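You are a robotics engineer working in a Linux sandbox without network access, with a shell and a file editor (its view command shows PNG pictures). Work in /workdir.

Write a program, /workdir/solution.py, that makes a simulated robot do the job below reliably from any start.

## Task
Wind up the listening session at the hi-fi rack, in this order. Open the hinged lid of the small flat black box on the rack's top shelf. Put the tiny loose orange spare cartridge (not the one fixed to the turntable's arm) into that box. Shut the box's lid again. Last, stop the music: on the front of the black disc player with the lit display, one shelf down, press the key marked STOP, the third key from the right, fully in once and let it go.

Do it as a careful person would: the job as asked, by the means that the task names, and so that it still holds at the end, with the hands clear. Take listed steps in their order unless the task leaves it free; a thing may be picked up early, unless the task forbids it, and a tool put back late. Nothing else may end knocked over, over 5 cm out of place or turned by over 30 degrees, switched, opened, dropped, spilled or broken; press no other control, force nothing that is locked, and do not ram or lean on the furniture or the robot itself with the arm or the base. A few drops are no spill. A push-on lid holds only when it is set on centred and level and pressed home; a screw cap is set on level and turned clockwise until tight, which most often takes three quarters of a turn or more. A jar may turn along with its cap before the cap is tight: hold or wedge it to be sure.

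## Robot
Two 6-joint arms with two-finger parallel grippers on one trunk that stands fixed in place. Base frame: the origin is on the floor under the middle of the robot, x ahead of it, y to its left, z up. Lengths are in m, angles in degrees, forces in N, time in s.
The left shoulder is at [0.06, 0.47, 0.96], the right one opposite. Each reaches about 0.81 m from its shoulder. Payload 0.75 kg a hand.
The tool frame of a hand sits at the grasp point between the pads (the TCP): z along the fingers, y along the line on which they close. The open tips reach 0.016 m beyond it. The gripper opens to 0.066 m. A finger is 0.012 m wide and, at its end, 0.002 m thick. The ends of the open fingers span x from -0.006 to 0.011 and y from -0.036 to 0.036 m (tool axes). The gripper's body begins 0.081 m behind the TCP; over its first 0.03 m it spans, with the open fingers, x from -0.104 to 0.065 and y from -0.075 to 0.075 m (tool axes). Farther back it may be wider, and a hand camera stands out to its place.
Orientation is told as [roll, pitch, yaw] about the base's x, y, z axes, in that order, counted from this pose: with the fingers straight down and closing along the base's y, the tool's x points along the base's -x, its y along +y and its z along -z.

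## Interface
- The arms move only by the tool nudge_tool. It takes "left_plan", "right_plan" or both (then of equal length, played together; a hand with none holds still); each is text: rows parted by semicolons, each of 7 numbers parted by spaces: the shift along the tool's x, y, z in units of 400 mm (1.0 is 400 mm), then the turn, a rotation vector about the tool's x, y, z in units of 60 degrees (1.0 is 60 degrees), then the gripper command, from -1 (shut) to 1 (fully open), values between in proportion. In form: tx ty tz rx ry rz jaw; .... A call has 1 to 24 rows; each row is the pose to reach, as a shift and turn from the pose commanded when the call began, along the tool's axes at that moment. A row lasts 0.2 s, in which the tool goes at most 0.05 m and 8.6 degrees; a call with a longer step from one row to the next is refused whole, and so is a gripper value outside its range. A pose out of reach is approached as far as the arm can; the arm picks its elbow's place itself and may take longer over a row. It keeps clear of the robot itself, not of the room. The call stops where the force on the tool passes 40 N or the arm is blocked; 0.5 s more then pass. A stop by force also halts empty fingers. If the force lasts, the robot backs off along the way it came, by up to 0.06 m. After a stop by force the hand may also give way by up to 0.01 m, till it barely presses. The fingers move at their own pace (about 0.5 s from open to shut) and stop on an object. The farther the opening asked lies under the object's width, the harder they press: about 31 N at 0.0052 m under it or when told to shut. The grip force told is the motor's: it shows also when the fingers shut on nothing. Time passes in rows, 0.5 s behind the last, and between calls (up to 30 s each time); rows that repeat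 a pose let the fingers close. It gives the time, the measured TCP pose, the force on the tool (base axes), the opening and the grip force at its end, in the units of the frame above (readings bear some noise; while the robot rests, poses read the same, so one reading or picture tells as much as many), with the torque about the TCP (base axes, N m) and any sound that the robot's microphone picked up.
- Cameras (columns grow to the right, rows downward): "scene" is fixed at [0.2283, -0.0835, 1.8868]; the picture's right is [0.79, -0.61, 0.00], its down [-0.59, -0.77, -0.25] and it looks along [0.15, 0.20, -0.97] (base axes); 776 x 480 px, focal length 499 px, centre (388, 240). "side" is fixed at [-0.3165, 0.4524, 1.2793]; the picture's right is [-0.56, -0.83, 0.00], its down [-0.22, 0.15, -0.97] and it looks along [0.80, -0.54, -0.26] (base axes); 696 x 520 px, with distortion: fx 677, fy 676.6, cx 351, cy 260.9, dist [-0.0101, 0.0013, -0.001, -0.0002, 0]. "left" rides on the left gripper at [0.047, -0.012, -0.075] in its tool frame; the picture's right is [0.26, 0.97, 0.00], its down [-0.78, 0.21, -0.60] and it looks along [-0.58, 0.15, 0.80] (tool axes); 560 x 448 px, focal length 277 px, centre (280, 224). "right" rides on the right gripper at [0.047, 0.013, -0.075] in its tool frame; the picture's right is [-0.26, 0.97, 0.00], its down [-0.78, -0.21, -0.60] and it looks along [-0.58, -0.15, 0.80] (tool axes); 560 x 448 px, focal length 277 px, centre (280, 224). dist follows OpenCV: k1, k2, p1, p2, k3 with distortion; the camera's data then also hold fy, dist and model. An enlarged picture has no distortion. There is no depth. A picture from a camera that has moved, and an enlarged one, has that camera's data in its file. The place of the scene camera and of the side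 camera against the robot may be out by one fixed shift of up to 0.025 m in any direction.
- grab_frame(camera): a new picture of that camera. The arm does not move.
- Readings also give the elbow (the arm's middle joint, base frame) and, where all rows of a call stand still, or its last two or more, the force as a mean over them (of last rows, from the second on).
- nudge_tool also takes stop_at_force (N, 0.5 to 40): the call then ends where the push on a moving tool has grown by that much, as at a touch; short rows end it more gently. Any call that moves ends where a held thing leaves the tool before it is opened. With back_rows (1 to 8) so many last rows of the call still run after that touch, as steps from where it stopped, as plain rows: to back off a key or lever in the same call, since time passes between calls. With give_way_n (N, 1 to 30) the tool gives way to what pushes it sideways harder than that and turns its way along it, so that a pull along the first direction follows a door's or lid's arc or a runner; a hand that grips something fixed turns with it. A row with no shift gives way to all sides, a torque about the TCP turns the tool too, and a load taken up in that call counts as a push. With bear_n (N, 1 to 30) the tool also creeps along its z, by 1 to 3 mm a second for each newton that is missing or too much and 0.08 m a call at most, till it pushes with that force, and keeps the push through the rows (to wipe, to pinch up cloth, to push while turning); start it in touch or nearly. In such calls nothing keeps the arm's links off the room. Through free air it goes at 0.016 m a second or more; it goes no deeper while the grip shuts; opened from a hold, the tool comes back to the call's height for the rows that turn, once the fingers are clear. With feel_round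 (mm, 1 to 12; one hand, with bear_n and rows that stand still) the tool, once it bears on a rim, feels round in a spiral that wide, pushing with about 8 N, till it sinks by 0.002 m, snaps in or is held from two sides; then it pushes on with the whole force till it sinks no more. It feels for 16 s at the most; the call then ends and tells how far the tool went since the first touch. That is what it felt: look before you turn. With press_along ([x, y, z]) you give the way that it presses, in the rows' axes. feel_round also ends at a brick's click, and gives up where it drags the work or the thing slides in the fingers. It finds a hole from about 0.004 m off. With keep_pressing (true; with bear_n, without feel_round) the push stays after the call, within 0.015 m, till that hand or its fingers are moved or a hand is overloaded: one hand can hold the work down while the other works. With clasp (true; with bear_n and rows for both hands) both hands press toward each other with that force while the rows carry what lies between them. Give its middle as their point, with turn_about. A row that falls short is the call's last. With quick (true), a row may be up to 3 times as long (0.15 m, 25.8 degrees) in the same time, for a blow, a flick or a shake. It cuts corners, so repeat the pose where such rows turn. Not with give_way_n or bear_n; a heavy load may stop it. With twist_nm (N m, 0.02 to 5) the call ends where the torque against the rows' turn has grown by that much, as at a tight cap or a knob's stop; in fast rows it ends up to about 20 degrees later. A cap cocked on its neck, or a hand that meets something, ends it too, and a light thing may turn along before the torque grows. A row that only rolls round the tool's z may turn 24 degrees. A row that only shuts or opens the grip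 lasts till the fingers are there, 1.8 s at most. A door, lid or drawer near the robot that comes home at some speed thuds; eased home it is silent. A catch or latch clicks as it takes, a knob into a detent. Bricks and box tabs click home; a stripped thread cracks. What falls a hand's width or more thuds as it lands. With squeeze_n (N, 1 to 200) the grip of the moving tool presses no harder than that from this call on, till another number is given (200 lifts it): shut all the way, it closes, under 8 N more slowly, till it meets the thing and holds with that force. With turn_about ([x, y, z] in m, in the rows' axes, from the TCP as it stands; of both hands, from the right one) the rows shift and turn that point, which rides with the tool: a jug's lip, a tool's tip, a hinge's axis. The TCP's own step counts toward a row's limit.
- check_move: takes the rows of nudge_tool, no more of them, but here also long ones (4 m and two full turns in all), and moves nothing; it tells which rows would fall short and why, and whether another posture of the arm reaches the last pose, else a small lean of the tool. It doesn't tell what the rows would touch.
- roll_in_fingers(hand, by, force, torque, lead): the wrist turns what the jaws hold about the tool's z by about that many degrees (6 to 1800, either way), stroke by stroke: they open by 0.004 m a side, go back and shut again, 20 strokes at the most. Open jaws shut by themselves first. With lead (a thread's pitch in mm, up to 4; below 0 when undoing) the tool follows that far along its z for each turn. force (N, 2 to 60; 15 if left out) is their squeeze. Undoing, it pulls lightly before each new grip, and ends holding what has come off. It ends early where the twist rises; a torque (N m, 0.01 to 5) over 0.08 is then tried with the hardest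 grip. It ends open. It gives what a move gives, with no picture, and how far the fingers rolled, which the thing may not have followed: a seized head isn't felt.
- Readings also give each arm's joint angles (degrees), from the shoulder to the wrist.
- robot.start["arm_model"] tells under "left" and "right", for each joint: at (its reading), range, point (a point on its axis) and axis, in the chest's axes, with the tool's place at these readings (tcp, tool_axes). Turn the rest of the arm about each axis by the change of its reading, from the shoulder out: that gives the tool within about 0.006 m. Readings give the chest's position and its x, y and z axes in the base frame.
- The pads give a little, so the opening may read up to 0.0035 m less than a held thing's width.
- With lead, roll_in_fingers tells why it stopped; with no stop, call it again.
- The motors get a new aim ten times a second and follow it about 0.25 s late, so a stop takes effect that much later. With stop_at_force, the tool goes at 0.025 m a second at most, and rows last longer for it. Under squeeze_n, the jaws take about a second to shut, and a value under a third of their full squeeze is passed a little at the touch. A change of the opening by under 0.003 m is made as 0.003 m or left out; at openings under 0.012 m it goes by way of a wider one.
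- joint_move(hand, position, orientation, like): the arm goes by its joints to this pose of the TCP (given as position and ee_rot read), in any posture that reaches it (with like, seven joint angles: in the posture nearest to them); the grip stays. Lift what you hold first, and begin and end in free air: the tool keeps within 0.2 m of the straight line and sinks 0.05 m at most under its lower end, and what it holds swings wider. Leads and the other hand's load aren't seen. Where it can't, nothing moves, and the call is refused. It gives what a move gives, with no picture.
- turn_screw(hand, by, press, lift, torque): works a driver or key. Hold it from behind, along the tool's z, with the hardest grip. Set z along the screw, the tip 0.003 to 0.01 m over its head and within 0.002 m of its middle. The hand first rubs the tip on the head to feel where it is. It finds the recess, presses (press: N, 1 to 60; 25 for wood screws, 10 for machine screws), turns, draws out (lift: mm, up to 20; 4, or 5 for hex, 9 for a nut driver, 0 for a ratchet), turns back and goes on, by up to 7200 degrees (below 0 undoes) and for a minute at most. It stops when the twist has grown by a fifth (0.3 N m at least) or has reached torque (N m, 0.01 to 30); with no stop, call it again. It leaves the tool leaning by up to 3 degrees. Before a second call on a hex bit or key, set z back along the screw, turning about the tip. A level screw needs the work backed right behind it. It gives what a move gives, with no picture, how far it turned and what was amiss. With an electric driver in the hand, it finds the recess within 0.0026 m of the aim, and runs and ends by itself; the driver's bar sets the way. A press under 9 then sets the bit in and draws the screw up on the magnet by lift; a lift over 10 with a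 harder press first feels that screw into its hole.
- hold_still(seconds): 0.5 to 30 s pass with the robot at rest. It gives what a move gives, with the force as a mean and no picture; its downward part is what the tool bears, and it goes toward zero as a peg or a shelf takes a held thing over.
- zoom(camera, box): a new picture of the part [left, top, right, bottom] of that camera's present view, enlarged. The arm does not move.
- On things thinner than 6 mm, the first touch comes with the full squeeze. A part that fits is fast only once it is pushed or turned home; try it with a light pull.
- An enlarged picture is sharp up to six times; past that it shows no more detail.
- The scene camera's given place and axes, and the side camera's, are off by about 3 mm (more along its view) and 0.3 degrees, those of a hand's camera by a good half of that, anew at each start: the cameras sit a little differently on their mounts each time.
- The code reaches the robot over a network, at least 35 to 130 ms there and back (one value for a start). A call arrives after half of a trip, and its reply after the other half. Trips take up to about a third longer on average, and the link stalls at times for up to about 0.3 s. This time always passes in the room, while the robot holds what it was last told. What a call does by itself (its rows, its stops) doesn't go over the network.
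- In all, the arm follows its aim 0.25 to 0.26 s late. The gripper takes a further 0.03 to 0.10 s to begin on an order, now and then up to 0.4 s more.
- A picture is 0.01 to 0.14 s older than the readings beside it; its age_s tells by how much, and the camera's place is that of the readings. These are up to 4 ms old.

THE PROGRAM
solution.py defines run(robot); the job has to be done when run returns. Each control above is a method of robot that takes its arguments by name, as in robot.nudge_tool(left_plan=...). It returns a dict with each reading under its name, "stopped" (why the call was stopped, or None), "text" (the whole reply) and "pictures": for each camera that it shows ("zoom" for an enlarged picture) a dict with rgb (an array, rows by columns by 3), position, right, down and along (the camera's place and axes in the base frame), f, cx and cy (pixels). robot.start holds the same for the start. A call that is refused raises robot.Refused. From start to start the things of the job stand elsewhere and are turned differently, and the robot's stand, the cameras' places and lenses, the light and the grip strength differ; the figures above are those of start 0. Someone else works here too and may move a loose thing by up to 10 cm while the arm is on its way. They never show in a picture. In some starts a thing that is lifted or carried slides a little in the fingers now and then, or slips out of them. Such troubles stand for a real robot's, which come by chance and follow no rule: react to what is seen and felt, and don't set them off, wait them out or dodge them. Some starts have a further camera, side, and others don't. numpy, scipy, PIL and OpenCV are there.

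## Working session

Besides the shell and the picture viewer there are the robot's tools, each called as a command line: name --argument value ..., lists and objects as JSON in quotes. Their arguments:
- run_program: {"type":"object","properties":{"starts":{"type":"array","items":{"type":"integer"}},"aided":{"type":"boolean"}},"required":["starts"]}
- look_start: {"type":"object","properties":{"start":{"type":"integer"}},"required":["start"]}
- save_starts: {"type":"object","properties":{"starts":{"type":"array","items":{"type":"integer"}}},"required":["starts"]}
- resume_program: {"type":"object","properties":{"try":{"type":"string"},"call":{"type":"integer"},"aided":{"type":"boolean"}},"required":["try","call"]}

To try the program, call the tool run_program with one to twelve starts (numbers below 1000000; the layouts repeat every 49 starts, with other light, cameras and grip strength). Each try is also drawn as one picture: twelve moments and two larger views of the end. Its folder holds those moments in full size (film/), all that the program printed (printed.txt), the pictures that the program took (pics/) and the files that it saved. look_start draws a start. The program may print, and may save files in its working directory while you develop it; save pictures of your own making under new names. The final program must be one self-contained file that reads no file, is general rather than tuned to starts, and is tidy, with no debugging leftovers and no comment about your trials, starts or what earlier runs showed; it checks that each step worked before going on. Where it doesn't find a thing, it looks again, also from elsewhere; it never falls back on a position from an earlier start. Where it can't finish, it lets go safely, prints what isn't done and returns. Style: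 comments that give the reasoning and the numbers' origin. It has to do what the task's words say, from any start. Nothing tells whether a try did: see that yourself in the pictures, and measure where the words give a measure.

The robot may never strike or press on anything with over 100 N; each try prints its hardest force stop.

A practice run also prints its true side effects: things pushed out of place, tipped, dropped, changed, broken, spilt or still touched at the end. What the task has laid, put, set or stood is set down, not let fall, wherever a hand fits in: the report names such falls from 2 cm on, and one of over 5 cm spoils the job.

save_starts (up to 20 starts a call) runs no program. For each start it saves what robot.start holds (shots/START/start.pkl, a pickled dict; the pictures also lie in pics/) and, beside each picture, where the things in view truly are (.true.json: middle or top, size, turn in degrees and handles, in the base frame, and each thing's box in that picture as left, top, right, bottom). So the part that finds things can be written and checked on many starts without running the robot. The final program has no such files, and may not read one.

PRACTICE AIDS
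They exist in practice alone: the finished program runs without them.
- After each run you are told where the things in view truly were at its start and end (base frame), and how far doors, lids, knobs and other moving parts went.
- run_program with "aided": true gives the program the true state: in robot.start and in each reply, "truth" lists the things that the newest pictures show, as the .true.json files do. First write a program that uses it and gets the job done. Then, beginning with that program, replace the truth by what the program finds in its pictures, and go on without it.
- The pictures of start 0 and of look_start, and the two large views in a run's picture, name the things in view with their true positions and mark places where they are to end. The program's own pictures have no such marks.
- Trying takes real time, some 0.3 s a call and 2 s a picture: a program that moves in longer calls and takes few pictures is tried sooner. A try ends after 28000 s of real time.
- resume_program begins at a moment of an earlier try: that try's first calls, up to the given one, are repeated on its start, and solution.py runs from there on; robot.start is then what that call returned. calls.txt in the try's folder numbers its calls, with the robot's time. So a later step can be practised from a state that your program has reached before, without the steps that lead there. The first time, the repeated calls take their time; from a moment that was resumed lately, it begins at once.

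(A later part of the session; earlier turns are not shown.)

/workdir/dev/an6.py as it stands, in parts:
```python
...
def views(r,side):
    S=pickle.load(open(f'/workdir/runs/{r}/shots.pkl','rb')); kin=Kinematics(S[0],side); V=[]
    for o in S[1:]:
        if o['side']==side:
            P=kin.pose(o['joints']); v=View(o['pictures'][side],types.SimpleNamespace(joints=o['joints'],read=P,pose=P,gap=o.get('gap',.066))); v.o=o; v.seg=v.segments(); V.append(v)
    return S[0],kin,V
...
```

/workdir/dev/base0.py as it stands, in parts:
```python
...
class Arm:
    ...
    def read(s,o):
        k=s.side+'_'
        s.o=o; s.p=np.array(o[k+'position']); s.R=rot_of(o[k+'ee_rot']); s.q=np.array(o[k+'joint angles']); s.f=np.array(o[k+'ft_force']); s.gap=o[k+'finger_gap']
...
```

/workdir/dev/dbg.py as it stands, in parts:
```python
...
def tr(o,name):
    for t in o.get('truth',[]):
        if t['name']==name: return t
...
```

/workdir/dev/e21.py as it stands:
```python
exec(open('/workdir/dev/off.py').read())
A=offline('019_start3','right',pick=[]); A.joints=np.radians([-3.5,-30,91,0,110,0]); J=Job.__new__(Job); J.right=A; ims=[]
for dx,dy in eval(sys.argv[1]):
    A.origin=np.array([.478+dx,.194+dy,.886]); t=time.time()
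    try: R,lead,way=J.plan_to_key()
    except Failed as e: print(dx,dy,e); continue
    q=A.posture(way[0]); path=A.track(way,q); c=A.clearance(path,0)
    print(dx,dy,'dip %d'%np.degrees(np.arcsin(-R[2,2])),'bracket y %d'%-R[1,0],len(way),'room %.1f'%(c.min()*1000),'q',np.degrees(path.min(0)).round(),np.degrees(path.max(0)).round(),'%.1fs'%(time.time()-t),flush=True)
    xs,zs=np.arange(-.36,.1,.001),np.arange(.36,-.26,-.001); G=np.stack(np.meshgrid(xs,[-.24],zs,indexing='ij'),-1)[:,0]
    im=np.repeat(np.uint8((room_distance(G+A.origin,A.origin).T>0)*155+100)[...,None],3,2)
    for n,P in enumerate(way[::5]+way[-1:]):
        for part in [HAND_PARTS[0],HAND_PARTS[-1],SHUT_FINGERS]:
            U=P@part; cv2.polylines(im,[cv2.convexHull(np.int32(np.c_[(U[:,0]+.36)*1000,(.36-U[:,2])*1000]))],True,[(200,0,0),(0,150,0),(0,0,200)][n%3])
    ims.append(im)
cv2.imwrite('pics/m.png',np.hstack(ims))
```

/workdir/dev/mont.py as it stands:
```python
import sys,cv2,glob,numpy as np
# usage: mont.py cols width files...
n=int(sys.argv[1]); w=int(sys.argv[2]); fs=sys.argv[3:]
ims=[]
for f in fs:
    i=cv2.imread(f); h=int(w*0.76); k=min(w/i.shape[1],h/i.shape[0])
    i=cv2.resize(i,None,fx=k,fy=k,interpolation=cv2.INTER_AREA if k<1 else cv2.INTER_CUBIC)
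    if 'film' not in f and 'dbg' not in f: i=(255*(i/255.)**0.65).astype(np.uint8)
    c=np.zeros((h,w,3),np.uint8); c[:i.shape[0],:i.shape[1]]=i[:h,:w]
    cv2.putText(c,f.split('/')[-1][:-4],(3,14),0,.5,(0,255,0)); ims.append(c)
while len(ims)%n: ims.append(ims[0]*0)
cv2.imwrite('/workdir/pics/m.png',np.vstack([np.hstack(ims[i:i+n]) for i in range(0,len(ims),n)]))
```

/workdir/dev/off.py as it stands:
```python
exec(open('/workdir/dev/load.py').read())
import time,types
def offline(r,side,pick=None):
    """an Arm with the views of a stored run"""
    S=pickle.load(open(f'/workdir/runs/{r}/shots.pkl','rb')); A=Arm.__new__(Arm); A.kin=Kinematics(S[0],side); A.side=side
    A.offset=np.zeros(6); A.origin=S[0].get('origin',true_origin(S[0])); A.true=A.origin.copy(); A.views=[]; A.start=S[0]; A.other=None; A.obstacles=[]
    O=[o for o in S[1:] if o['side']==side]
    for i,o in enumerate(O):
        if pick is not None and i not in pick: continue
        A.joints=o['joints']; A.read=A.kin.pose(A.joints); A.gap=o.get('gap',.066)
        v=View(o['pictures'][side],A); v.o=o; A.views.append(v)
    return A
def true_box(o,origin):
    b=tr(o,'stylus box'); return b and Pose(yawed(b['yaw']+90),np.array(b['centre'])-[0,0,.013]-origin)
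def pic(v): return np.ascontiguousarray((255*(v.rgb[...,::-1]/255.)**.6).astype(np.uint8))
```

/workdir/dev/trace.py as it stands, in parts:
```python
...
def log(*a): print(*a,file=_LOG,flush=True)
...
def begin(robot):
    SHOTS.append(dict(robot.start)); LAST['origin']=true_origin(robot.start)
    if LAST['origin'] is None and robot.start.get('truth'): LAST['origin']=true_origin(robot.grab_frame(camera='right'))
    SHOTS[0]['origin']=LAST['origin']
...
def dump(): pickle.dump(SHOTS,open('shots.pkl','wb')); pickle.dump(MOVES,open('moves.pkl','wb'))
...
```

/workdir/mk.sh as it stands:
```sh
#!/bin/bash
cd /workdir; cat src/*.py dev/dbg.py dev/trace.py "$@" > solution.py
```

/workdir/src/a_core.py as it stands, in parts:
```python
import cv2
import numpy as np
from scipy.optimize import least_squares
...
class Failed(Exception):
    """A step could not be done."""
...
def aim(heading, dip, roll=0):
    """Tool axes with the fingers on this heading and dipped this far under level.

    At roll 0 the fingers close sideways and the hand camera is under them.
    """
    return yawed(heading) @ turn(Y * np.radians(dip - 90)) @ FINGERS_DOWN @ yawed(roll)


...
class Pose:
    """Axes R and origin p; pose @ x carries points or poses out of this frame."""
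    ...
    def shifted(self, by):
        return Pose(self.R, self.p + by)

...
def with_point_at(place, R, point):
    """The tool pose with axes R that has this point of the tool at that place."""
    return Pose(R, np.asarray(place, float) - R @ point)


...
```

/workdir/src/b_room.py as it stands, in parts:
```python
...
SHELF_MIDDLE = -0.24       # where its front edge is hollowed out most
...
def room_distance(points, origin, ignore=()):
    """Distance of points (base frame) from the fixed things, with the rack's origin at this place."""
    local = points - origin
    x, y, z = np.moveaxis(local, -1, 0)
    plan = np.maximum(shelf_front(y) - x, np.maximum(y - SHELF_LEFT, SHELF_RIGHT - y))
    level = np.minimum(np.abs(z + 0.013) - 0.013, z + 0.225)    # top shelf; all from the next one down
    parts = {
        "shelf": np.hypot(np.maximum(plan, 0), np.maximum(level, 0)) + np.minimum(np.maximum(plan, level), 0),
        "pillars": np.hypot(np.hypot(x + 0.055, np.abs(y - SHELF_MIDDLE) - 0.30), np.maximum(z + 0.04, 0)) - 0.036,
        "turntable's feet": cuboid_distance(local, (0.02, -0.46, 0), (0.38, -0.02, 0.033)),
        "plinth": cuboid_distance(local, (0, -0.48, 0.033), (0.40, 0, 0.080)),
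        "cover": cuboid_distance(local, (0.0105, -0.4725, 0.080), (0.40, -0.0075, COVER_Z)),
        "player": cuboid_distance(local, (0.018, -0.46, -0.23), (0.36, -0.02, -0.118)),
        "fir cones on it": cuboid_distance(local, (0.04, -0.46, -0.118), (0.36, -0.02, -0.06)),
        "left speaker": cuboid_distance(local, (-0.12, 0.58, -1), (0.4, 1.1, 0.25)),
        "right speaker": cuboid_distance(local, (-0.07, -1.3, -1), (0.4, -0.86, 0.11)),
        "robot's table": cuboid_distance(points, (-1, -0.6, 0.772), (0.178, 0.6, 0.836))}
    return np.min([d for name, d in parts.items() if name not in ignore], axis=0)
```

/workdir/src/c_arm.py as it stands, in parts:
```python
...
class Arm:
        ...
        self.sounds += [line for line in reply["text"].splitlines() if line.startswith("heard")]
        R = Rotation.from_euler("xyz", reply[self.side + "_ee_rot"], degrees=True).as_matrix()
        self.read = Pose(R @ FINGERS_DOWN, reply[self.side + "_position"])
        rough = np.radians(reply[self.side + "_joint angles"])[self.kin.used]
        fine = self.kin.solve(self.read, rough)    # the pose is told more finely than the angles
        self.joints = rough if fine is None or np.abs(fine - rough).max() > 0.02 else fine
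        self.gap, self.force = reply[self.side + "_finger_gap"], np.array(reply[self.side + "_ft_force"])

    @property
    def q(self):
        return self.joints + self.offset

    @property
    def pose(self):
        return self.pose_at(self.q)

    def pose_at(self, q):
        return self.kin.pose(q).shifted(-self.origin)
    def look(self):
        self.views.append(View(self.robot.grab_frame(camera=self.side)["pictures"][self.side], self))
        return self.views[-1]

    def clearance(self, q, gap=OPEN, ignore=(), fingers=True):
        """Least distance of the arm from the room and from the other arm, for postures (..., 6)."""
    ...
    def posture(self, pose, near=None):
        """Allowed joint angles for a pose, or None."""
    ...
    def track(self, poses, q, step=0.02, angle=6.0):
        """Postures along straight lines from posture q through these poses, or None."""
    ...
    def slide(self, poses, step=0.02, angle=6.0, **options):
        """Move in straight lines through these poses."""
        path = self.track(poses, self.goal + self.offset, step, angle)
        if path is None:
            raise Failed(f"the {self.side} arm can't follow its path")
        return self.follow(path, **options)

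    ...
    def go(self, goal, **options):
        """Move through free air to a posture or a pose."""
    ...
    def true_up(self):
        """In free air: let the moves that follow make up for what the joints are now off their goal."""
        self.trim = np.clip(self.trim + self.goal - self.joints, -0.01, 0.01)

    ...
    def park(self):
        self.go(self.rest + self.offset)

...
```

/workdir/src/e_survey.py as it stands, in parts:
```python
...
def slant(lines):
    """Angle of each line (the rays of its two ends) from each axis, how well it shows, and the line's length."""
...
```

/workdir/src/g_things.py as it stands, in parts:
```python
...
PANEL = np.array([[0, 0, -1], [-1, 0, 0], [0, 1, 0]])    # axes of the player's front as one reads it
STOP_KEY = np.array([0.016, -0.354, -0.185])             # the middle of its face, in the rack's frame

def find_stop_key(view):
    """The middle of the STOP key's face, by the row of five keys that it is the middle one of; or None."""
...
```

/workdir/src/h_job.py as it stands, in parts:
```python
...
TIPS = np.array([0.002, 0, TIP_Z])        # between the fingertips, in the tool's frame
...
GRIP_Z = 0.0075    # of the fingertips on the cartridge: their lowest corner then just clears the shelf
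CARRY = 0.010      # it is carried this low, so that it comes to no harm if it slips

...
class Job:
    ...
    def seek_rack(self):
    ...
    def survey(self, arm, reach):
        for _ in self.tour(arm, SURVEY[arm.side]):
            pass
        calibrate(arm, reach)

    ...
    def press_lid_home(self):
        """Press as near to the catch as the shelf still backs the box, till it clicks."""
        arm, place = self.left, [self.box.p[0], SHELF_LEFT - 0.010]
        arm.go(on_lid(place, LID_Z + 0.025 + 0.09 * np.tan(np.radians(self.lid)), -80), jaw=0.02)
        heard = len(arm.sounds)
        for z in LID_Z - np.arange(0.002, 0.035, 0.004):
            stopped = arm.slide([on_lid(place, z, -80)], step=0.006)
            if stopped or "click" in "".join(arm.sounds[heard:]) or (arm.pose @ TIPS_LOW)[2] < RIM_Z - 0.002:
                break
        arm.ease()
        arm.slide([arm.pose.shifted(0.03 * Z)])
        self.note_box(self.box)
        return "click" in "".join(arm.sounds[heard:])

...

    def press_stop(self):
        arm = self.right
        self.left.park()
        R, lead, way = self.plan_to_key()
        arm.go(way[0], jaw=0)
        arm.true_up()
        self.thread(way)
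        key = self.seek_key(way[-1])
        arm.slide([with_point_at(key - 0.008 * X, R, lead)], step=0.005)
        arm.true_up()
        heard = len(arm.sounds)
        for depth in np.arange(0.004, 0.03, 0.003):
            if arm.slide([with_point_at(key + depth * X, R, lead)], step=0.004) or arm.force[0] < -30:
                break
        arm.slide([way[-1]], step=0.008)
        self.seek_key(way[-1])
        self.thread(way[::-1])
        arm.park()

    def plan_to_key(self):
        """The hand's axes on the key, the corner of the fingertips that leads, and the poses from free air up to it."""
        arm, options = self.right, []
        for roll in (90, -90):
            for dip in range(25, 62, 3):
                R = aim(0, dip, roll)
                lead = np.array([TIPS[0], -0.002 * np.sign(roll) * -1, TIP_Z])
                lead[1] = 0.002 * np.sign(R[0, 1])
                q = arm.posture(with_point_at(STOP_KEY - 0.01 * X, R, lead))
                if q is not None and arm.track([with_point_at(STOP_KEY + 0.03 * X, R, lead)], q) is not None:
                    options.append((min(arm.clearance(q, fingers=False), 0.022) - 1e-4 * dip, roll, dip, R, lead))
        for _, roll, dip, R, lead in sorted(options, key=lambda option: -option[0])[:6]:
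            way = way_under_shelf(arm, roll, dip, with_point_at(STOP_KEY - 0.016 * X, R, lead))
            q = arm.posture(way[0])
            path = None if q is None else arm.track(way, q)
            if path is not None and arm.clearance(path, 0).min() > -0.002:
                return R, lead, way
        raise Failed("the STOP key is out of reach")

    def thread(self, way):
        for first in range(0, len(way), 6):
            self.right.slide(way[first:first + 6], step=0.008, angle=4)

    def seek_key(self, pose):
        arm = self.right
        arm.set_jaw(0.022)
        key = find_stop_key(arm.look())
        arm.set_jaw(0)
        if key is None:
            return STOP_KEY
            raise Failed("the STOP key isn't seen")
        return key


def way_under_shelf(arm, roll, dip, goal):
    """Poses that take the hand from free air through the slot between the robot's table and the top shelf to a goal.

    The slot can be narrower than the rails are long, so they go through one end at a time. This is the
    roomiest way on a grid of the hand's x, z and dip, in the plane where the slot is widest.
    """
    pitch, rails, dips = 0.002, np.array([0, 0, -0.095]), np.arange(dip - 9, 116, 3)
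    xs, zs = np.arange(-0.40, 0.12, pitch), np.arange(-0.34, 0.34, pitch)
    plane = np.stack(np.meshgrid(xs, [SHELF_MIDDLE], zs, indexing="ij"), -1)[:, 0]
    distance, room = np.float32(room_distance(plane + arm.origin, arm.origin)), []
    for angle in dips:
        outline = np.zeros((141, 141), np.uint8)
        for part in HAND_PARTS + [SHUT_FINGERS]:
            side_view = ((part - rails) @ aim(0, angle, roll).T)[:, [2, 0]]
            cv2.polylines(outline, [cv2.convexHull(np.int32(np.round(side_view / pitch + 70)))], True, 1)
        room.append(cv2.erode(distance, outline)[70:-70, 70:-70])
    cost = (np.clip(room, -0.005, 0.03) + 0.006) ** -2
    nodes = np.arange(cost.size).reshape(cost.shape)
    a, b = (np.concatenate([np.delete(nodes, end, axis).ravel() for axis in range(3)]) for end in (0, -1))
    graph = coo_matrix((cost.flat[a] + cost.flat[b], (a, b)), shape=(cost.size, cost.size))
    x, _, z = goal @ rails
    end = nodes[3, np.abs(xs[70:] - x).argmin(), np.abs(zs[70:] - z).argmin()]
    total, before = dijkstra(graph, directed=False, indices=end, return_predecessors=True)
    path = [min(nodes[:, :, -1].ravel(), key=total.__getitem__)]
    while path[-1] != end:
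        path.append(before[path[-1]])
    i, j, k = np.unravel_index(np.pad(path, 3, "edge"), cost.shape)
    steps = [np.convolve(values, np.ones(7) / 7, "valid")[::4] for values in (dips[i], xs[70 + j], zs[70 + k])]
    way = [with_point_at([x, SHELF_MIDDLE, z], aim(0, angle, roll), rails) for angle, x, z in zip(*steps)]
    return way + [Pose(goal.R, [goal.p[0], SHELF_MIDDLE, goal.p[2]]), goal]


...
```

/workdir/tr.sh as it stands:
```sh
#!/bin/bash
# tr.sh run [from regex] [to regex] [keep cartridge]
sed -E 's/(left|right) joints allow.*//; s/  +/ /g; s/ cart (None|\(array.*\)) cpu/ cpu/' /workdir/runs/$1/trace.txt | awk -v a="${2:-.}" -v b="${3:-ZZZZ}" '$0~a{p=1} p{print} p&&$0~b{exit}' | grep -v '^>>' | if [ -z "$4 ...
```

```bash
cd /workdir && python3 - <<'EOF'
s=open('src/h_job.py').read()
a=s.index('    def plan_to_key(self):'); b=s.index('    def thread(self, way):')
s=s[:a]+'''    def plan_to_key(self):
        """The hand's axes on the key, and the roomiest way found from free air to just before it."""
        arm, slants, plans = self.right, [], []
        for roll in (-90, 90):
            for dip in range(25, 62, 3):
                q = arm.posture(before_key(STOP_KEY, 0.01, aim(0, dip, roll)))
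                if q is not None and arm.track([before_key(STOP_KEY, -0.03, aim(0, dip, roll))], q) is not None:
                    slants.append((min(arm.clearance(q, fingers=False), 0.022) - 1e-4 * dip, dip, roll))
        for _, dip, roll in sorted(slants, key=lambda slant: -slant[0])[:4]:
            goal = before_key(STOP_KEY, STAND_OFF, aim(0, dip, roll))
            for y in (STOP_KEY[1], -0.30, SHELF_MIDDLE):
                way = way_under_shelf(arm, y, dip, roll, goal)
                q = arm.posture(way[0])
                path = None if q is None else arm.track(way, q)
                if path is not None:
                    plans.append((arm.clearance(path, 0).min(), way))
                    if plans[-1][0] > 0.013:
                        return way
        room, way = max(plans, key=lambda plan: plan[0], default=(-1, None))
        if room < -0.002:
            raise Failed("the STOP key is out of reach")
        return way

'''+s[b:]
s=s.replace('''def way_under_shelf(arm, roll, dip, goal):''','''def before_key(key, distance, R):
    """The hand on edge with axes R, and the upper corner of its shut fingertips this far before a key."""
    return with_point_at(key - distance * X, R, TIPS + 0.002 * np.sign(R[0, 1]) * Y)


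def way_under_shelf(arm, y, dip, roll, goal):''')
s=s.replace("np.meshgrid(xs, [SHELF_MIDDLE], zs","np.meshgrid(xs, [y], zs").replace("with_point_at([x, SHELF_MIDDLE, z], aim","with_point_at([x, y, z], aim").replace("Pose(goal.R, [goal.p[0], SHELF_MIDDLE, goal.p[2]]), goal]","Pose(goal.R, [goal.p[0], y, goal.p[2]]), goal]")
s=s.replace("roomiest way on a grid of the hand's x, z and dip, in the plane where the slot is widest.","roomiest way on a grid of the hand's x, z and dip, in the plane at this y.")
s=s.replace("CARRY = 0.010 ","STAND_OFF = 0.018    # from the keys, while the hand gets there\nCARRY = 0.010 ")
a=s.index('    def press_stop(self):'); b=s.index('    def plan_to_key(self):')
s=s[:a]+'''    def press_stop(self):
        arm = self.right
        self.left.park()
        way = self.plan_to_key()
        R = way[-1].R
        arm.go(way[0], jaw=0)
        arm.true_up()
        self.thread(way)
        key = self.seek_key(way[-1])
        arm.slide([before_key(key, 0.008, R)], step=0.005)
        arm.true_up()
        for depth in np.arange(0.0, 0.03, 0.003):
            if arm.slide([before_key(key, -depth, R)], step=0.004) or arm.force[0] < -30:
                break
        arm.slide([way[-1]], step=0.008)
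        self.seek_key(way[-1])
        self.thread(way[::-1])
        arm.park()

'''+s[b:]
open('src/h_job.py','w').write(s)
s=open('dev/e21.py').read().replace('R,lead,way=J.plan_to_key()','way=J.plan_to_key(); R=way[-1].R').replace("len(way),","len(way),'y %.2f'%way[0].p[1],")
open('dev/e21.py','w').write(s)
EOF
python3 dev/e21.py "[(-.1,.1),(.05,.05),(0,0),(.05,-.05),(-.1,-.1),(-.15,.05),(-.15,-.05),(-.05,.05),(0,.1),(.05,.1)]"
```

```text
-0.1 0.1 dip 49 bracket y 0 55 y -0.35 room 15.1 q [ 60.  19.  78. -69.  35. -42.] [67. 51. 94. 22. 87. 33.] 9.4s
0.05 0.05 dip 24 bracket y 1 51 y -0.35 room 20.0 q [  51.   22.   76. -108.   37.  -32.] [ 55.  63.  97. -25.  65.  57.] 1.6s
0 0 dip 24 bracket y 1 51 y -0.35 room 20.0 q [  52.    8.   96. -116.   32.  -28.] [ 57.  57. 115. -26.  60.  71.] 1.5s
0.05 -0.05 dip 24 bracket y 1 51 y -0.35 room 20.0 q [  42.    8.   97. -128.   26.  -38.] [ 46.  57. 116. -23.  55.  75.] 1.8s
-0.1 -0.1 dip 49 bracket y 0 54 y -0.30 room 15.3 q [  47.   -3.  108. -121.   17.  -58.] [ 57.  40. 134.  22.  83.  79.] 8.1s
-0.15 0.05 dip 55 bracket y 1 54 y -0.24 room 1.4 q [ 66.  27.  66. -69.  35. -31.] [ 76.  55. 109.  16.  83.  40.] 8.1s
-0.15 -0.05 dip 55 bracket y 1 54 y -0.24 room 1.4 q [ 61.   8.  95. -97.  31. -41.] [ 73.  44. 130.  18.  73.  65.] 8.7s
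-0.05 0.05 dip 31 bracket y 1 51 y -0.35 room 15.8 q [  62.   10.   95. -100.   36.  -12.] [ 66.  55. 110. -35.  63.  62.] 1.4s
0 0.1 dip 28 bracket y 1 50 y -0.35 room 20.0 q [ 60.  24.  72. -95.  43. -24.] [ 64.  63.  92. -26.  70.  50.] 1.3s
0.05 0.1 the STOP key is out of reach
```

```bash
cd /workdir && python3 - <<'EOF'
s=open('src/h_job.py').read()
a=s.index('    def plan_to_key(self):'); b=s.index('    def thread(self, way):')
s=s[:a]+'''    def plan_to_key(self):
        """The roomiest way found from free air to just before the key. The hand points square at it if it can."""
        arm, slants, plans = self.right, [], []
        for angles in product((0, 20), range(25, 62, 3), (-90, 90)):
            q = arm.posture(before_key(STOP_KEY, 0.01, aim(*angles)))
            if q is not None and arm.track([before_key(STOP_KEY, -0.03, aim(*angles))], q) is not None:
                slants.append((min(arm.clearance(q, fingers=False), 0.022) - 1e-4 * (5 * angles[0] + angles[1]), angles))
        for (_, angles), y in product(sorted(slants, reverse=True)[:4], (STOP_KEY[1], -0.30, SHELF_MIDDLE)):
            way = way_under_shelf(arm, y, *angles)
            q = arm.posture(way[0])
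            path = None if q is None else arm.track(way, q)
            if path is not None:
                plans.append((arm.clearance(path, 0).min(), way))
                if plans[-1][0] > 0.013:
                    break
        room, way = max(plans, key=lambda plan: plan[0], default=(-1, None))
        if room < -0.002:
            raise Failed("the STOP key is out of reach")
        return way

'''+s[b:]
s=s.replace("def way_under_shelf(arm, y, dip, roll, goal):","def way_under_shelf(arm, y, heading, dip, roll):")
s=s.replace("to a goal.\n\n    The slot","to the key.\n\n    The slot")
s=s.replace("    pitch, rails, dips = 0.002,","    goal = before_key(STOP_KEY, STAND_OFF, aim(heading, dip, roll))\n    pitch, rails, dips = 0.002,")
s=s.replace("aim(0, angle, roll)","aim(heading, angle, roll)")
s=s.replace("    x, _, z = goal @ rails\n","    goal_at_y = goal.shifted((y - STOP_KEY[1]) * Y)\n    x, y, z = goal_at_y @ rails\n").replace("[Pose(goal.R, [goal.p[0], y, goal.p[2]]), goal]","[goal_at_y, goal]")
open('src/h_job.py','w').write(s)
s=open('src/a_core.py').read()
s=s.replace("import cv2\n","from itertools import product\n\nimport cv2\n",1)
open('src/a_core.py','w').write(s)
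EOF
python3 dev/e21.py "[(.05,.1),(-.1,.1),(.05,.05),(0,0),(-.15,.05),(-.15,.1),(-.15,-.15),(0,-.15),(.05,-.15),(.1,0)]"
cat > dev/p6.py <<'EOF'

_run=run
def _wrap(name):
    f=getattr(Job,name)
    def g(J,*a,**k):
        log('>>',name); r=f(J,*a,**k); log('<<',name,r if not isinstance(r,list) else len(r),J.right.views[-1].__dict__.get('fit')); return r
    setattr(Job,name,g)
for _n in 'seek_key thread plan_to_key'.split(): _wrap(_n)
_ts=true_state
def true_state(A):
    k=tr(A.reply,'disc player stop key'); return 'key %s'%(k and {a:b for a,b in k.items() if a in('now','presses','pressed','state','on')})
def run(robot):
    begin(robot)
    try:
        J=Job(robot); J.left.origin=J.right.origin=J.seek_rack(); J.survey(J.right,0.04); J.right.park(); J.press_stop(); print(J.right.sounds); print(tr(J.right.reply,'disc player stop key'))
    finally: dump()
EOF
./mk.sh dev/p6.py
```

```text
0.05 0.1 dip 24 bracket y 0 52 y -0.37 room 14.3 q [  51.   21.   79. -134.   23.  -50.] [ 54.  62.  99. -20.  54.  66.] 2.2s
-0.1 0.1 dip 49 bracket y 0 55 y -0.35 room 15.3 q [ 60.  20.  77. -68.  36. -42.] [67. 51. 94. 22. 87. 33.] 9.2s
0.05 0.05 dip 24 bracket y 1 51 y -0.35 room 20.0 q [  51.   22.   76. -108.   37.  -32.] [ 55.  63.  96. -25.  65.  56.] 4.4s
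0 0 dip 24 bracket y 1 51 y -0.35 room 20.0 q [  52.    9.   96. -116.   33.  -28.] [ 57.  57. 114. -26.  60.  71.] 4.5s
-0.15 0.05 dip 55 bracket y 1 54 y -0.24 room 1.4 q [ 67.  27.  66. -69.  35. -31.] [ 76.  55. 109.  16.  83.  40.] 9.0s
-0.15 0.1 dip 55 bracket y 1 54 y -0.24 room 1.4 q [ 69.  40.  43. -59.  39. -26.] [77. 63. 97. 16. 93. 29.] 8.5s
-0.15 -0.15 dip 55 bracket y 1 54 y -0.24 room 1.4 q [  49.   -9.  115. -131.   20.  -51.] [ 67.  37. 147.  19.  68.  90.] 8.5s
0 -0.15 dip 24 bracket y 1 51 y -0.35 room 20.0 q [  34.  -10.  118. -144.   18.  -46.] [ 39.  54. 139. -21.  66.  90.] 4.5s
0.05 -0.15 dip 24 bracket y 1 51 y -0.35 room 20.0 q [  29.   -2.  110. -147.   17.  -52.] [ 33.  54. 130. -18.  59.  86.] 6.0s
0.1 0 dip 24 bracket y 1 51 y -0.35 room 20.0 q [  42.   22.   77. -118.   31.  -40.] [ 46.  62.  98. -22.  61.  60.] 6.1s
```

run_program --starts '[8,2]' --aided true

```text
start 8: the program ran to its end; ended at 111 s after 58 calls; force stops 0; side effects: none; picture: runs/028_start8/film.png
truly, at the start (base frame, m): stylus box lid middle [0.479, 0.245, 0.916], turned to -0.0 degrees (shut 0.0, open 105.0); spare cartridge middle [0.453, -0.16, 0.893], turned -21.0 degrees; stylus box middle [0.48, 0.245, 0.899], turned -90.0 degrees; disc player stop key middle [0.498, -0.158, 0.701], slid to -0.0 (shut 0.0, open 0.002); brass weight middle [0.515, 0.136, 0.986], turned -90.0 degrees; black turntable speed key middle [0.515, -0.171, 0.98], slid to -0.0 (shut 0.0, open 0.002); black turntable start key middle [0.515, -0.211, 0.98], slid to -0.0 (shut 0.0, open 0.002); turntable lid middle [0.671, -0.046, 1.028], turned to -0.0 degrees (shut 0.0, open 75.0); record middle [0.69, 0.004, 0.995], turned -90.0 degrees;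 black turntable platter middle [0.69, 0.004, 0.981], turned to -0.0 degrees (shut 0.0, open 360.0); black turntable middle [0.677, -0.046, 0.952], turned -90.0 degrees
truly, at the end (base frame, m): stylus box lid middle [0.479, 0.245, 0.916], turned to -0.0 degrees (shut 0.0, open 105.0); spare cartridge middle [0.47, -0.218, 0.893], turned -22.0 degrees; stylus box middle [0.48, 0.245, 0.899], turned -90.0 degrees; disc player stop key middle [0.498, -0.158, 0.701], slid to -0.0 (shut 0.0, open 0.002); black turntable start key middle [0.515, -0.211, 0.98], slid to -0.0 (shut 0.0, open 0.002)
truly, parts that move: stylus box lid turns from 0 (shut) to 105 (open) degrees: -0 at the start, -0 to -0 on the way, -0 at the end; disc player stop key slides from 0 (shut) to 2 (open) mm: -0 at the start, -0 to 2 on the way, -0 at the end; black turntable speed key slides from 0 (shut) to 2 (open) mm: -0 at the start, -0 to -0 on the way, -0 at the end; black turntable start key slides from 0 (shut) to 2 (open) mm: -0 at the start, -0 to -0 on the way, -0 at the end; turntable lid turns from 0 (shut) to 75 (open) degrees: -0 at the start, -0 to -0 on the way, -0 at the end; black turntable platter turns from 0 (shut) to 360 (open) degrees: -0 at the start, -0 to -0 on the way, -0 at the end; black turntable cue lever turns from 0 (shut) to 50 (open) degrees: -0 at the start, -0 to -0 on the way, -0 at the end; black turntable arm tube turns from 0 (shut) to 14 (open) degrees: -0.1 at the start, -0.1 to -0.1 on the way, -0.1 at the end
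['heard: click']
{'name': 'disc player stop key', 'centre': [0.498, -0.158, 0.701], 'handles': [[0.496, -0.158, 0.701]], 'moves': 'slides', 'axis': [1.0, 0.0, 0.0], 'now': -0.0, 'shut_open': [0.0, 0.002]}

start 2: the program ran to its end; ended at 124 s after 57 calls; force stops 0; side effects: none; picture: runs/028_start2/film.png
truly, at the start (base frame, m): stylus box lid middle [0.392, 0.167, 0.916], turned to -0.0 degrees (shut 0.0, open 105.0); spare cartridge middle [0.357, -0.18, 0.893], turned -90.0 degrees; stylus box middle [0.391, 0.167, 0.899], turned 85.0 degrees; disc player stop key middle [0.398, -0.258, 0.701], slid to -0.0 (shut 0.0, open 0.002); brass weight middle [0.415, 0.036, 0.986], turned -90.0 degrees; black turntable speed key middle [0.415, -0.271, 0.98], slid to -0.0 (shut 0.0, open 0.002); black turntable start key middle [0.415, -0.311, 0.98], slid to -0.0 (shut 0.0, open 0.002); turntable lid middle [0.571, -0.146, 1.028], turned to -0.0 degrees (shut 0.0, open 75.0); record middle [0.59, -0.096, 0.995], turned -90.0 degrees; black turntable platter middle [0.59, -0.096, 0.981], turned to -0.0 degrees (shut 0.0, open 360.0); black turntable middle [0.577, -0.146, 0.952], turned -90.0 degrees
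truly, at the end (base frame, m): stylus box lid middle [0.392, 0.167, 0.916], turned to -0.0 degrees (shut 0.0, open 105.0); spare cartridge middle [0.357, -0.18, 0.893], turned -90.0 degrees; stylus box middle [0.391, 0.167, 0.899], turned 85.0 degrees; disc player stop key middle [0.398, -0.258, 0.701], slid to -0.0 (shut 0.0, open 0.002); black turntable start key middle [0.415, -0.311, 0.98], slid to -0.0 (shut 0.0, open 0.002); black turntable speed key middle [0.415, -0.271, 0.98], slid to -0.0 (shut 0.0, open 0.002)
truly, parts that move: stylus box lid turns from 0 (shut) to 105 (open) degrees: -0 at the start, -0 to -0 on the way, -0 at the end; disc player stop key slides from 0 (shut) to 2 (open) mm: -0 at the start, -0 to 2 on the way, -0 at the end; black turntable speed key slides from 0 (shut) to 2 (open) mm: -0 at the start, -0 to -0 on the way, -0 at the end; black turntable start key slides from 0 (shut) to 2 (open) mm: -0 at the start, -0 to -0 on the way, -0 at the end; turntable lid turns from 0 (shut) to 75 (open) degrees: -0 at the start, -0 to -0 on the way, -0 at the end; black turntable platter turns from 0 (shut) to 360 (open) degrees: -0 at the start, -0 to -0 on the way, -0 at the end; black turntable cue lever turns from 0 (shut) to 50 (open) degrees: -0 at the start, -0 to -0 on the way, -0 at the end; black turntable arm tube turns from 0 (shut) to 14 (open) degrees: -0.1 at the start, -0.1 to -0.1 on the way, -0.1 at the end
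['heard: click']
{'name': 'disc player stop key', 'centre': [0.398, -0.258, 0.701], 'handles': [[0.396, -0.258, 0.701]], 'moves': 'slides', 'axis': [1.0, 0.0, 0.0], 'now': -0.0, 'shut_open': [0.0, 0.002]}
```

```bash
cd /workdir && ./tr.sh 028_start8 plan_to_key; ./tr.sh 028_start2 plan_to_key; ls runs/028_start8/pics runs/028_start2/pics; grep -c . runs/028_start8/calls.txt
```

```text
<< plan_to_key 51 None
press_sto:1161 r n15 t43 tip -74 -355 97 h0 d61 g0 f 0 0 4 | key {'now': -0.0} 
thread:1197 r n11 t46 tip -72 -352 62 h1 d60 g0 f 1 3 7 | key {'now': -0.0} 
thread:1197 r n12 t48 tip -72 -352 14 h1 d60 g0 f 1 2 6 | key {'now': -0.0} 
thread:1197 r n11 t51 tip -72 -351 -34 h0 d60 g0 f 3 2 6 | key {'now': -0.0} 
thread:1197 r n13 t54 tip -71 -351 -82 h0 d60 g0 f 2 3 5 | key {'now': -0.0} 
thread:1197 r n8 t57 tip -42 -352 -95 h0 d42 g0 f 3 2 4 | key {'now': -0.0} 
thread:1197 r n8 t59 tip -24 -352 -109 h0 d28 g0 f -5 -9 8 | key {'now': -0.0} 
thread:1197 r n8 t61 tip -19 -352 -153 h0 d28 g0 f -4 -6 7 | key {'now': -0.0} 
thread:1197 r n9 t64 tip -9 -353 -192 h0 d28 g0 f -4 -7 9 | key {'now': -0.0} 
thread:1197 r n4 t65 tip -1 -353 -188 h0 d25 g0 f -4 -8 10 | key {'now': -0.0} 
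<< thread None None
seek_key:1201 r n3 t66 tip -1 -353 -187 h0 d25 g22 f -5 -7 8 | key {'now': -0.0} 
seek_key:1203 r n3 t68 tip -1 -353 -188 h0 d25 g0 f -4 -5 7 | key {'now': -0.0} 
<< seek_key [ 0.016 -0.35 -0.1829] 0.8717557781033034
press_sto:1165 r n4 t70 tip 8 -350 -187 h0 d25 g0 f -7 -8 10 | key {'now': -0.0} 
press_sto:1168 r n4 t71 tip 15 -349 -184 h0 d24 g0 f -7 -8 9 | key {'now': -0.0} 
press_sto:1168 r n2 t72 tip 18 -350 -184 h0 d24 g0 f -7 -8 10 | key {'now': -0.0} 
press_sto:1168 r n2 t73 tip 20 -347 -185 h0 d24 g0 f -7 -4 6 | key {'now': 0.0009} heard: click
press_sto:1168 r n2 t74 tip 21 -348 -185 h0 d24 g0 f -11 -8 9 | key {'now': 0.002} 
press_sto:1168 r n2 t75 tip 21 -346 -188 h0 d25 g0 f -15 -9 10 | key {'now': 0.002} 
press_sto:1168 r n2 t76 tip 21 -345 -189 h0 d25 g0 f -19 -10 10 | key {'now': 0.002} 
press_sto:1168 r n2 t77 tip 23 -344 -192 h1 d25 g0 f -20 -9 9 | key {'now': 0.0019} 
press_sto:1168 r n2 t78 tip 23 -344 -192 h0 d25 g0 f -25 -12 12 | key {'now': 0.0019} 
press_sto:1168 r n2 t79 tip 23 -342 -196 h1 d26 g0 f -28 -11 13 | key {'now': -0.0} 
press_sto:1168 r n2 t80 tip 23 -340 -198 h1 d26 g0 f -31 -11 13 | key {'now': -0.0} 
press_sto:1170 r n7 t82 tip -4 -356 -190 h0 d24 g0 f 7 8 -13 | key {'now': -0.0} 
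seek_key:1201 r n3 t83 tip -4 -356 -189 h0 d24 g22 f 6 8 -13 | key {'now': -0.0} 
seek_key:1203 r n3 t85 tip -4 -356 -189 h0 d24 g0 f 3 3 -11 | key {'now': -0.0} 
<< seek_key [ 0.016 -0.35 -0.1829] 0.8879541357023678
thread:1197 r n8 t87 tip -13 -355 -179 h0 d27 g0 f 6 7 -14 | key {'now': -0.0} 
thread:1197 r n7 t89 tip -25 -355 -143 h0 d27 g0 f 7 8 -12 | key {'now': -0.0} 
thread:1197 r n10 t92 tip -27 -354 -99 h0 d29 g0 f 5 10 -11 | key {'now': -0.0} 
thread:1197 r n7 t94 tip -52 -355 -93 h0 d47 g0 f -2 -2 -8 | key {'now': -0.0} 
thread:1197 r n10 t96 tip -74 -357 -70 h-1 d61 g0 f 0 -3 -9 | key {'now': -0.0} 
thread:1197 r n11 t99 tip -74 -357 -22 h-1 d61 g0 f 0 -2 -9 | key {'now': -0.0} 
thread:1197 r n11 t102 tip -74 -357 26 h-1 d61 g0 f 0 -1 -9 | key {'now': -0.0} 
thread:1197 r n12 t105 tip -74 -357 74 h-1 d61 g0 f 0 0 -9 | key {'now': -0.0} 
thread:1197 r n6 t107 tip -74 -357 96 h-1 d61 g0 f 0 -1 -9 | key {'now': -0.0} 
<< thread None 0.8879541357023678
press_sto:1173 r n15 t111 tip -228 -675 294 h-10 d82 g0 f 2 -1 -4 | key {'now': -0.0} 
<< plan_to_key 54 None
press_sto:1161 r n16 t48 tip -158 -299 86 h178 d79 g0 f 0 0 5 | key {'now': -0.0} 
thread:1197 r n11 t51 tip -158 -301 48 h-179 d79 g0 f 0 1 6 | key {'now': -0.0} 
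thread:1197 r n12 t54 tip -158 -300 1 h-179 d79 g0 f 0 1 5 | key {'now': -0.0} 
thread:1197 r n10 t57 tip -158 -300 -46 h-178 d80 g0 f 2 1 6 | key {'now': -0.0} 
thread:1197 r n12 t60 tip -158 -300 -95 h-177 d80 g0 f 1 2 5 | key {'now': -0.0} 
thread:1197 r n8 t62 tip -169 -300 -128 h-179 d71 g0 f -8 -8 4 | key {'now': -0.0} 
thread:1197 r n8 t64 tip -143 -301 -146 h-179 d71 g0 f -3 -4 5 | key {'now': -0.0} 
thread:1197 r n12 t67 tip -100 -299 -178 h179 d88 g0 f 3 2 6 | key {'now': -0.0} 
thread:1197 r n8 t70 tip -58 -300 -202 h0 d74 g0 f 2 1 3 | key {'now': -0.0} 
thread:1197 r n19 t74 tip -4 -354 -189 h0 d49 g0 f 4 7 -13 | key {'now': -0.0} 
<< thread None None
seek_key:1201 r n3 t76 tip -4 -354 -189 h0 d49 g22 f 0 -1 1 | key {'now': -0.0} 
seek_key:1203 r n3 t77 tip -4 -353 -188 h0 d49 g0 f 0 1 1 | key {'now': -0.0} 
<< seek_key [ 0.016 -0.354 -0.185] 0
press_sto:1165 r n4 t79 tip 7 -353 -187 h0 d48 g0 f -5 -5 8 | key {'now': -0.0} 
press_sto:1168 r n4 t80 tip 14 -356 -187 h0 d49 g0 f -5 -4 5 | key {'now': -0.0} 
press_sto:1168 r n2 t81 tip 17 -355 -187 h0 d49 g0 f -6 -5 8 | key {'now': -0.0} 
press_sto:1168 r n2 t82 tip 19 -354 -187 h0 d49 g0 f -8 -6 9 | key {'now': 0.0013} heard: click
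press_sto:1168 r n2 t83 tip 19 -354 -187 h0 d49 g0 f -12 -5 9 | key {'now': 0.002} 
press_sto:1168 r n2 t84 tip 21 -354 -190 h0 d50 g0 f -13 -5 8 | key {'now': 0.002} 
press_sto:1168 r n2 t85 tip 21 -354 -191 h0 d50 g0 f -17 -5 9 | key {'now': 0.002} 
press_sto:1168 r n2 t86 tip 22 -354 -192 h0 d50 g0 f -26 -8 16 | key {'now': 0.002} 
press_sto:1168 r n2 t87 tip 21 -353 -194 h0 d51 g0 f -24 -6 12 | key {'now': 0.0015} 
press_sto:1168 r n2 t88 tip 22 -353 -196 h0 d51 g0 f -30 -7 13 | key {'now': 0.0013} 
press_sto:1170 r n7 t90 tip -4 -356 -187 h0 d49 g0 f 6 5 -14 | key {'now': -0.0} 
seek_key:1201 r n3 t92 tip -4 -356 -187 h0 d48 g22 f 0 0 1 | key {'now': -0.0} 
seek_key:1203 r n3 t94 tip -3 -355 -187 h0 d48 g0 f 0 1 1 | key {'now': -0.0} 
<< seek_key [ 0.016 -0.354 -0.185] 0
thread:1197 r n18 t98 tip -47 -302 -201 h-1 d71 g0 f 4 6 -11 | key {'now': -0.0} 
thread:1197 r n9 t100 tip -94 -300 -183 h-7 d89 g0 f -2 -1 -10 | key {'now': -0.0} 
thread:1197 r n11 t103 tip -135 -299 -151 h179 d74 g0 f -2 0 -9 | key {'now': -0.0} 
thread:1197 r n9 t106 tip -171 -299 -131 h179 d68 g0 f 8 9 -9 | key {'now': -0.0} 
thread:1197 r n8 t108 tip -159 -299 -104 h-178 d79 g0 f 0 -2 -9 | key {'now': -0.0} 
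thread:1197 r n13 t111 tip -159 -300 -55 h179 d79 g0 f 0 2 -9 | key {'now': -0.0} 
thread:1197 r n11 t114 tip -159 -300 -7 h179 d79 g0 f 0 0 -8 | key {'now': -0.0} 
thread:1197 r n13 t117 tip -159 -300 41 h179 d79 g0 f 0 1 -9 | key {'now': -0.0} 
thread:1197 r n12 t120 tip -159 -300 87 h178 d79 g0 f 0 1 -9 | key {'now': -0.0} 
<< thread None 0
press_sto:1173 r n16 t124 tip -127 -577 298 h-4 d81 g0 f 3 0 -6 | key {'now': -0.0} 
runs/028_start2/pics:
000_left.json
000_left.png
000_right.json
000_right.png
000_scene.json
000_scene.png
000_side.json
000_side.png
006_scene.json
006_scene.png
008_right.json
008_right.png
011_right.json
011_right.png
013_right.json
013_right.png
016_right.json
016_right.png
018_right.json
018_right.png
021_right.json
021_right.png
042_right.json
042_right.png
059_right.json
059_right.png

runs/028_start8/pics:
000_left.json
000_left.png
000_right.json
000_right.png
000_scene.json
000_scene.png
000_side.json
000_side.png
006_scene.json
006_scene.png
008_right.json
008_right.png
011_right.json
011_right.png
013_right.json
013_right.png
016_right.json
016_right.png
018_right.json
018_right.png
021_right.json
021_right.png
042_right.json
042_right.png
060_right.json
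060_right.png
58
```

```bash
cd /workdir && python3 dev/mont.py 2 560 runs/028_start8/pics/042_right.png runs/028_start8/pics/060_right.png runs/028_start2/pics/042_right.png runs/028_start2/pics/059_right.png
```

```text
(no output)
```

View /workdir/pics/m.png

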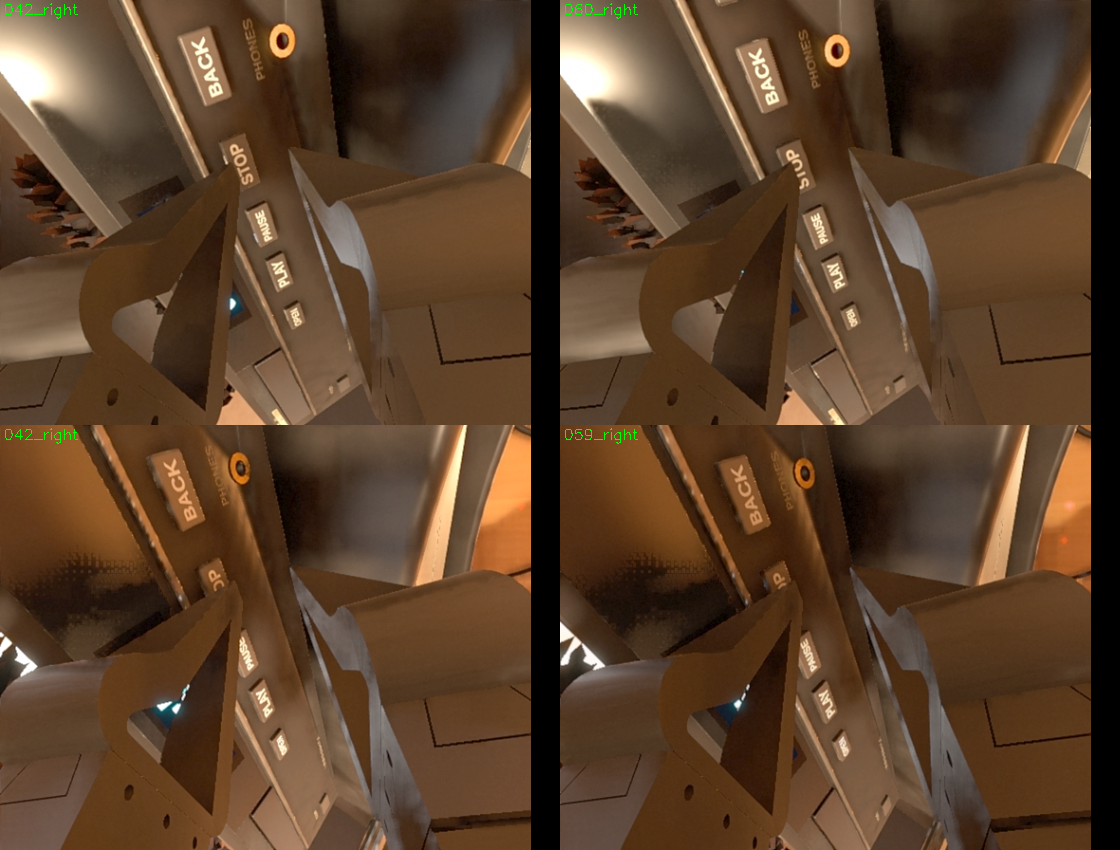

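```bash
cd /workdir && python3 - <<'EOF'
s=open('src/h_job.py').read()
a=s.index('    def press_stop(self):'); b=s.index('    def plan_to_key(self):')
s=s[:a]+'''    def press_stop(self):
        arm = self.right
        self.left.park()
        way = self.plan_to_key()
        arm.go(way[0], jaw=0)
        arm.true_up()
        self.thread(way)
        try:
            # Without a click the key wasn't pressed, so another try is no second press.
            pressed = any(self.press_key(self.seek_key(way[-1]) + miss * Z, way[-1]) for miss in (0, 0.004, -0.004))
        finally:
            self.thread(way[::-1])
        arm.park()
        if not pressed:
            raise Failed("the STOP key doesn't click")

    def press_key(self, key, stand_off):
        """Push in steps till it clicks, which is half way in, and two steps more; tells whether it clicked."""
        arm, heard, left = self.right, len(self.right.sounds), 2
        arm.slide([before_key(key, 0.008, stand_off.R)], step=0.005)
        arm.true_up()
        for depth in np.arange(0, 0.03, 0.003):    # the soft wrist droops under the push, so the aim rises
            stopped = arm.slide([before_key(key + 0.3 * depth * Z, -depth, stand_off.R)], step=0.004)
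            left -= arm.clicked(heard)
            if stopped or left < 0 or arm.force[0] < -32:
                break
        arm.slide([stand_off], step=0.008)
        return arm.clicked(heard)

'''+s[b:]
a=s.index('    def seek_key(self, pose):'); b=s.index('def before_key(')
s=s[:a]+'''    def seek_key(self, stand_off):
        for y, z in ((0, -0.008), (0.02, -0.012), (-0.02, -0.012)):    # lower, so that it shows over the fingers
            self.right.slide([stand_off.shifted([0, y, z])], step=0.008)
            key = find_stop_key(self.right.look())
            if key is not None:
                return key
        raise Failed("the STOP key isn't seen")


'''+s[b:]
s=s.replace('''"click" in "".join(arm.sounds[heard:])''','arm.clicked(heard)')
open('src/h_job.py','w').write(s)
s=open('src/c_arm.py').read()
s=s.replace('''    @property
    def q(self):''','''    def clicked(self, since):
        return any("click" in sound for sound in self.sounds[since:])

    @property
    def q(self):''')
open('src/c_arm.py','w').write(s)
s=open('src/g_things.py').read()
s=s.replace("np.array([0.016, -0.354, -0.185])","np.array([0.018, -0.354, -0.185])")
open('src/g_things.py','w').write(s)
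s=open('src/b_room.py').read()
s=s.replace("(0.018, -0.46, -0.23)","(0.020, -0.46, -0.23)")
open('src/b_room.py','w').write(s)
s=open('dev/p6.py').read()
s=s.replace("def _wrap(name)","""def _seek(J,so):
    for y,z in ((0,-0.008),(0.02,-0.012),(-0.02,-0.012),(0,0)):
        J.right.slide([so.shifted([0,y,z])],step=0.008); v=J.right.look(); k=find_stop_key(v); log('KEY',y,z,k,v.fit)
    return STOP_KEY
Job.seek_key=_seek
def _wrap(name)""")
s=s.replace("print(J.right.sounds); print(tr(J.right.reply,'disc player stop key'))","print(J.right.sounds)")
open('dev/p6.py','w').write(s)
EOF
./mk.sh dev/p6.py
```

```text
(no output)
```

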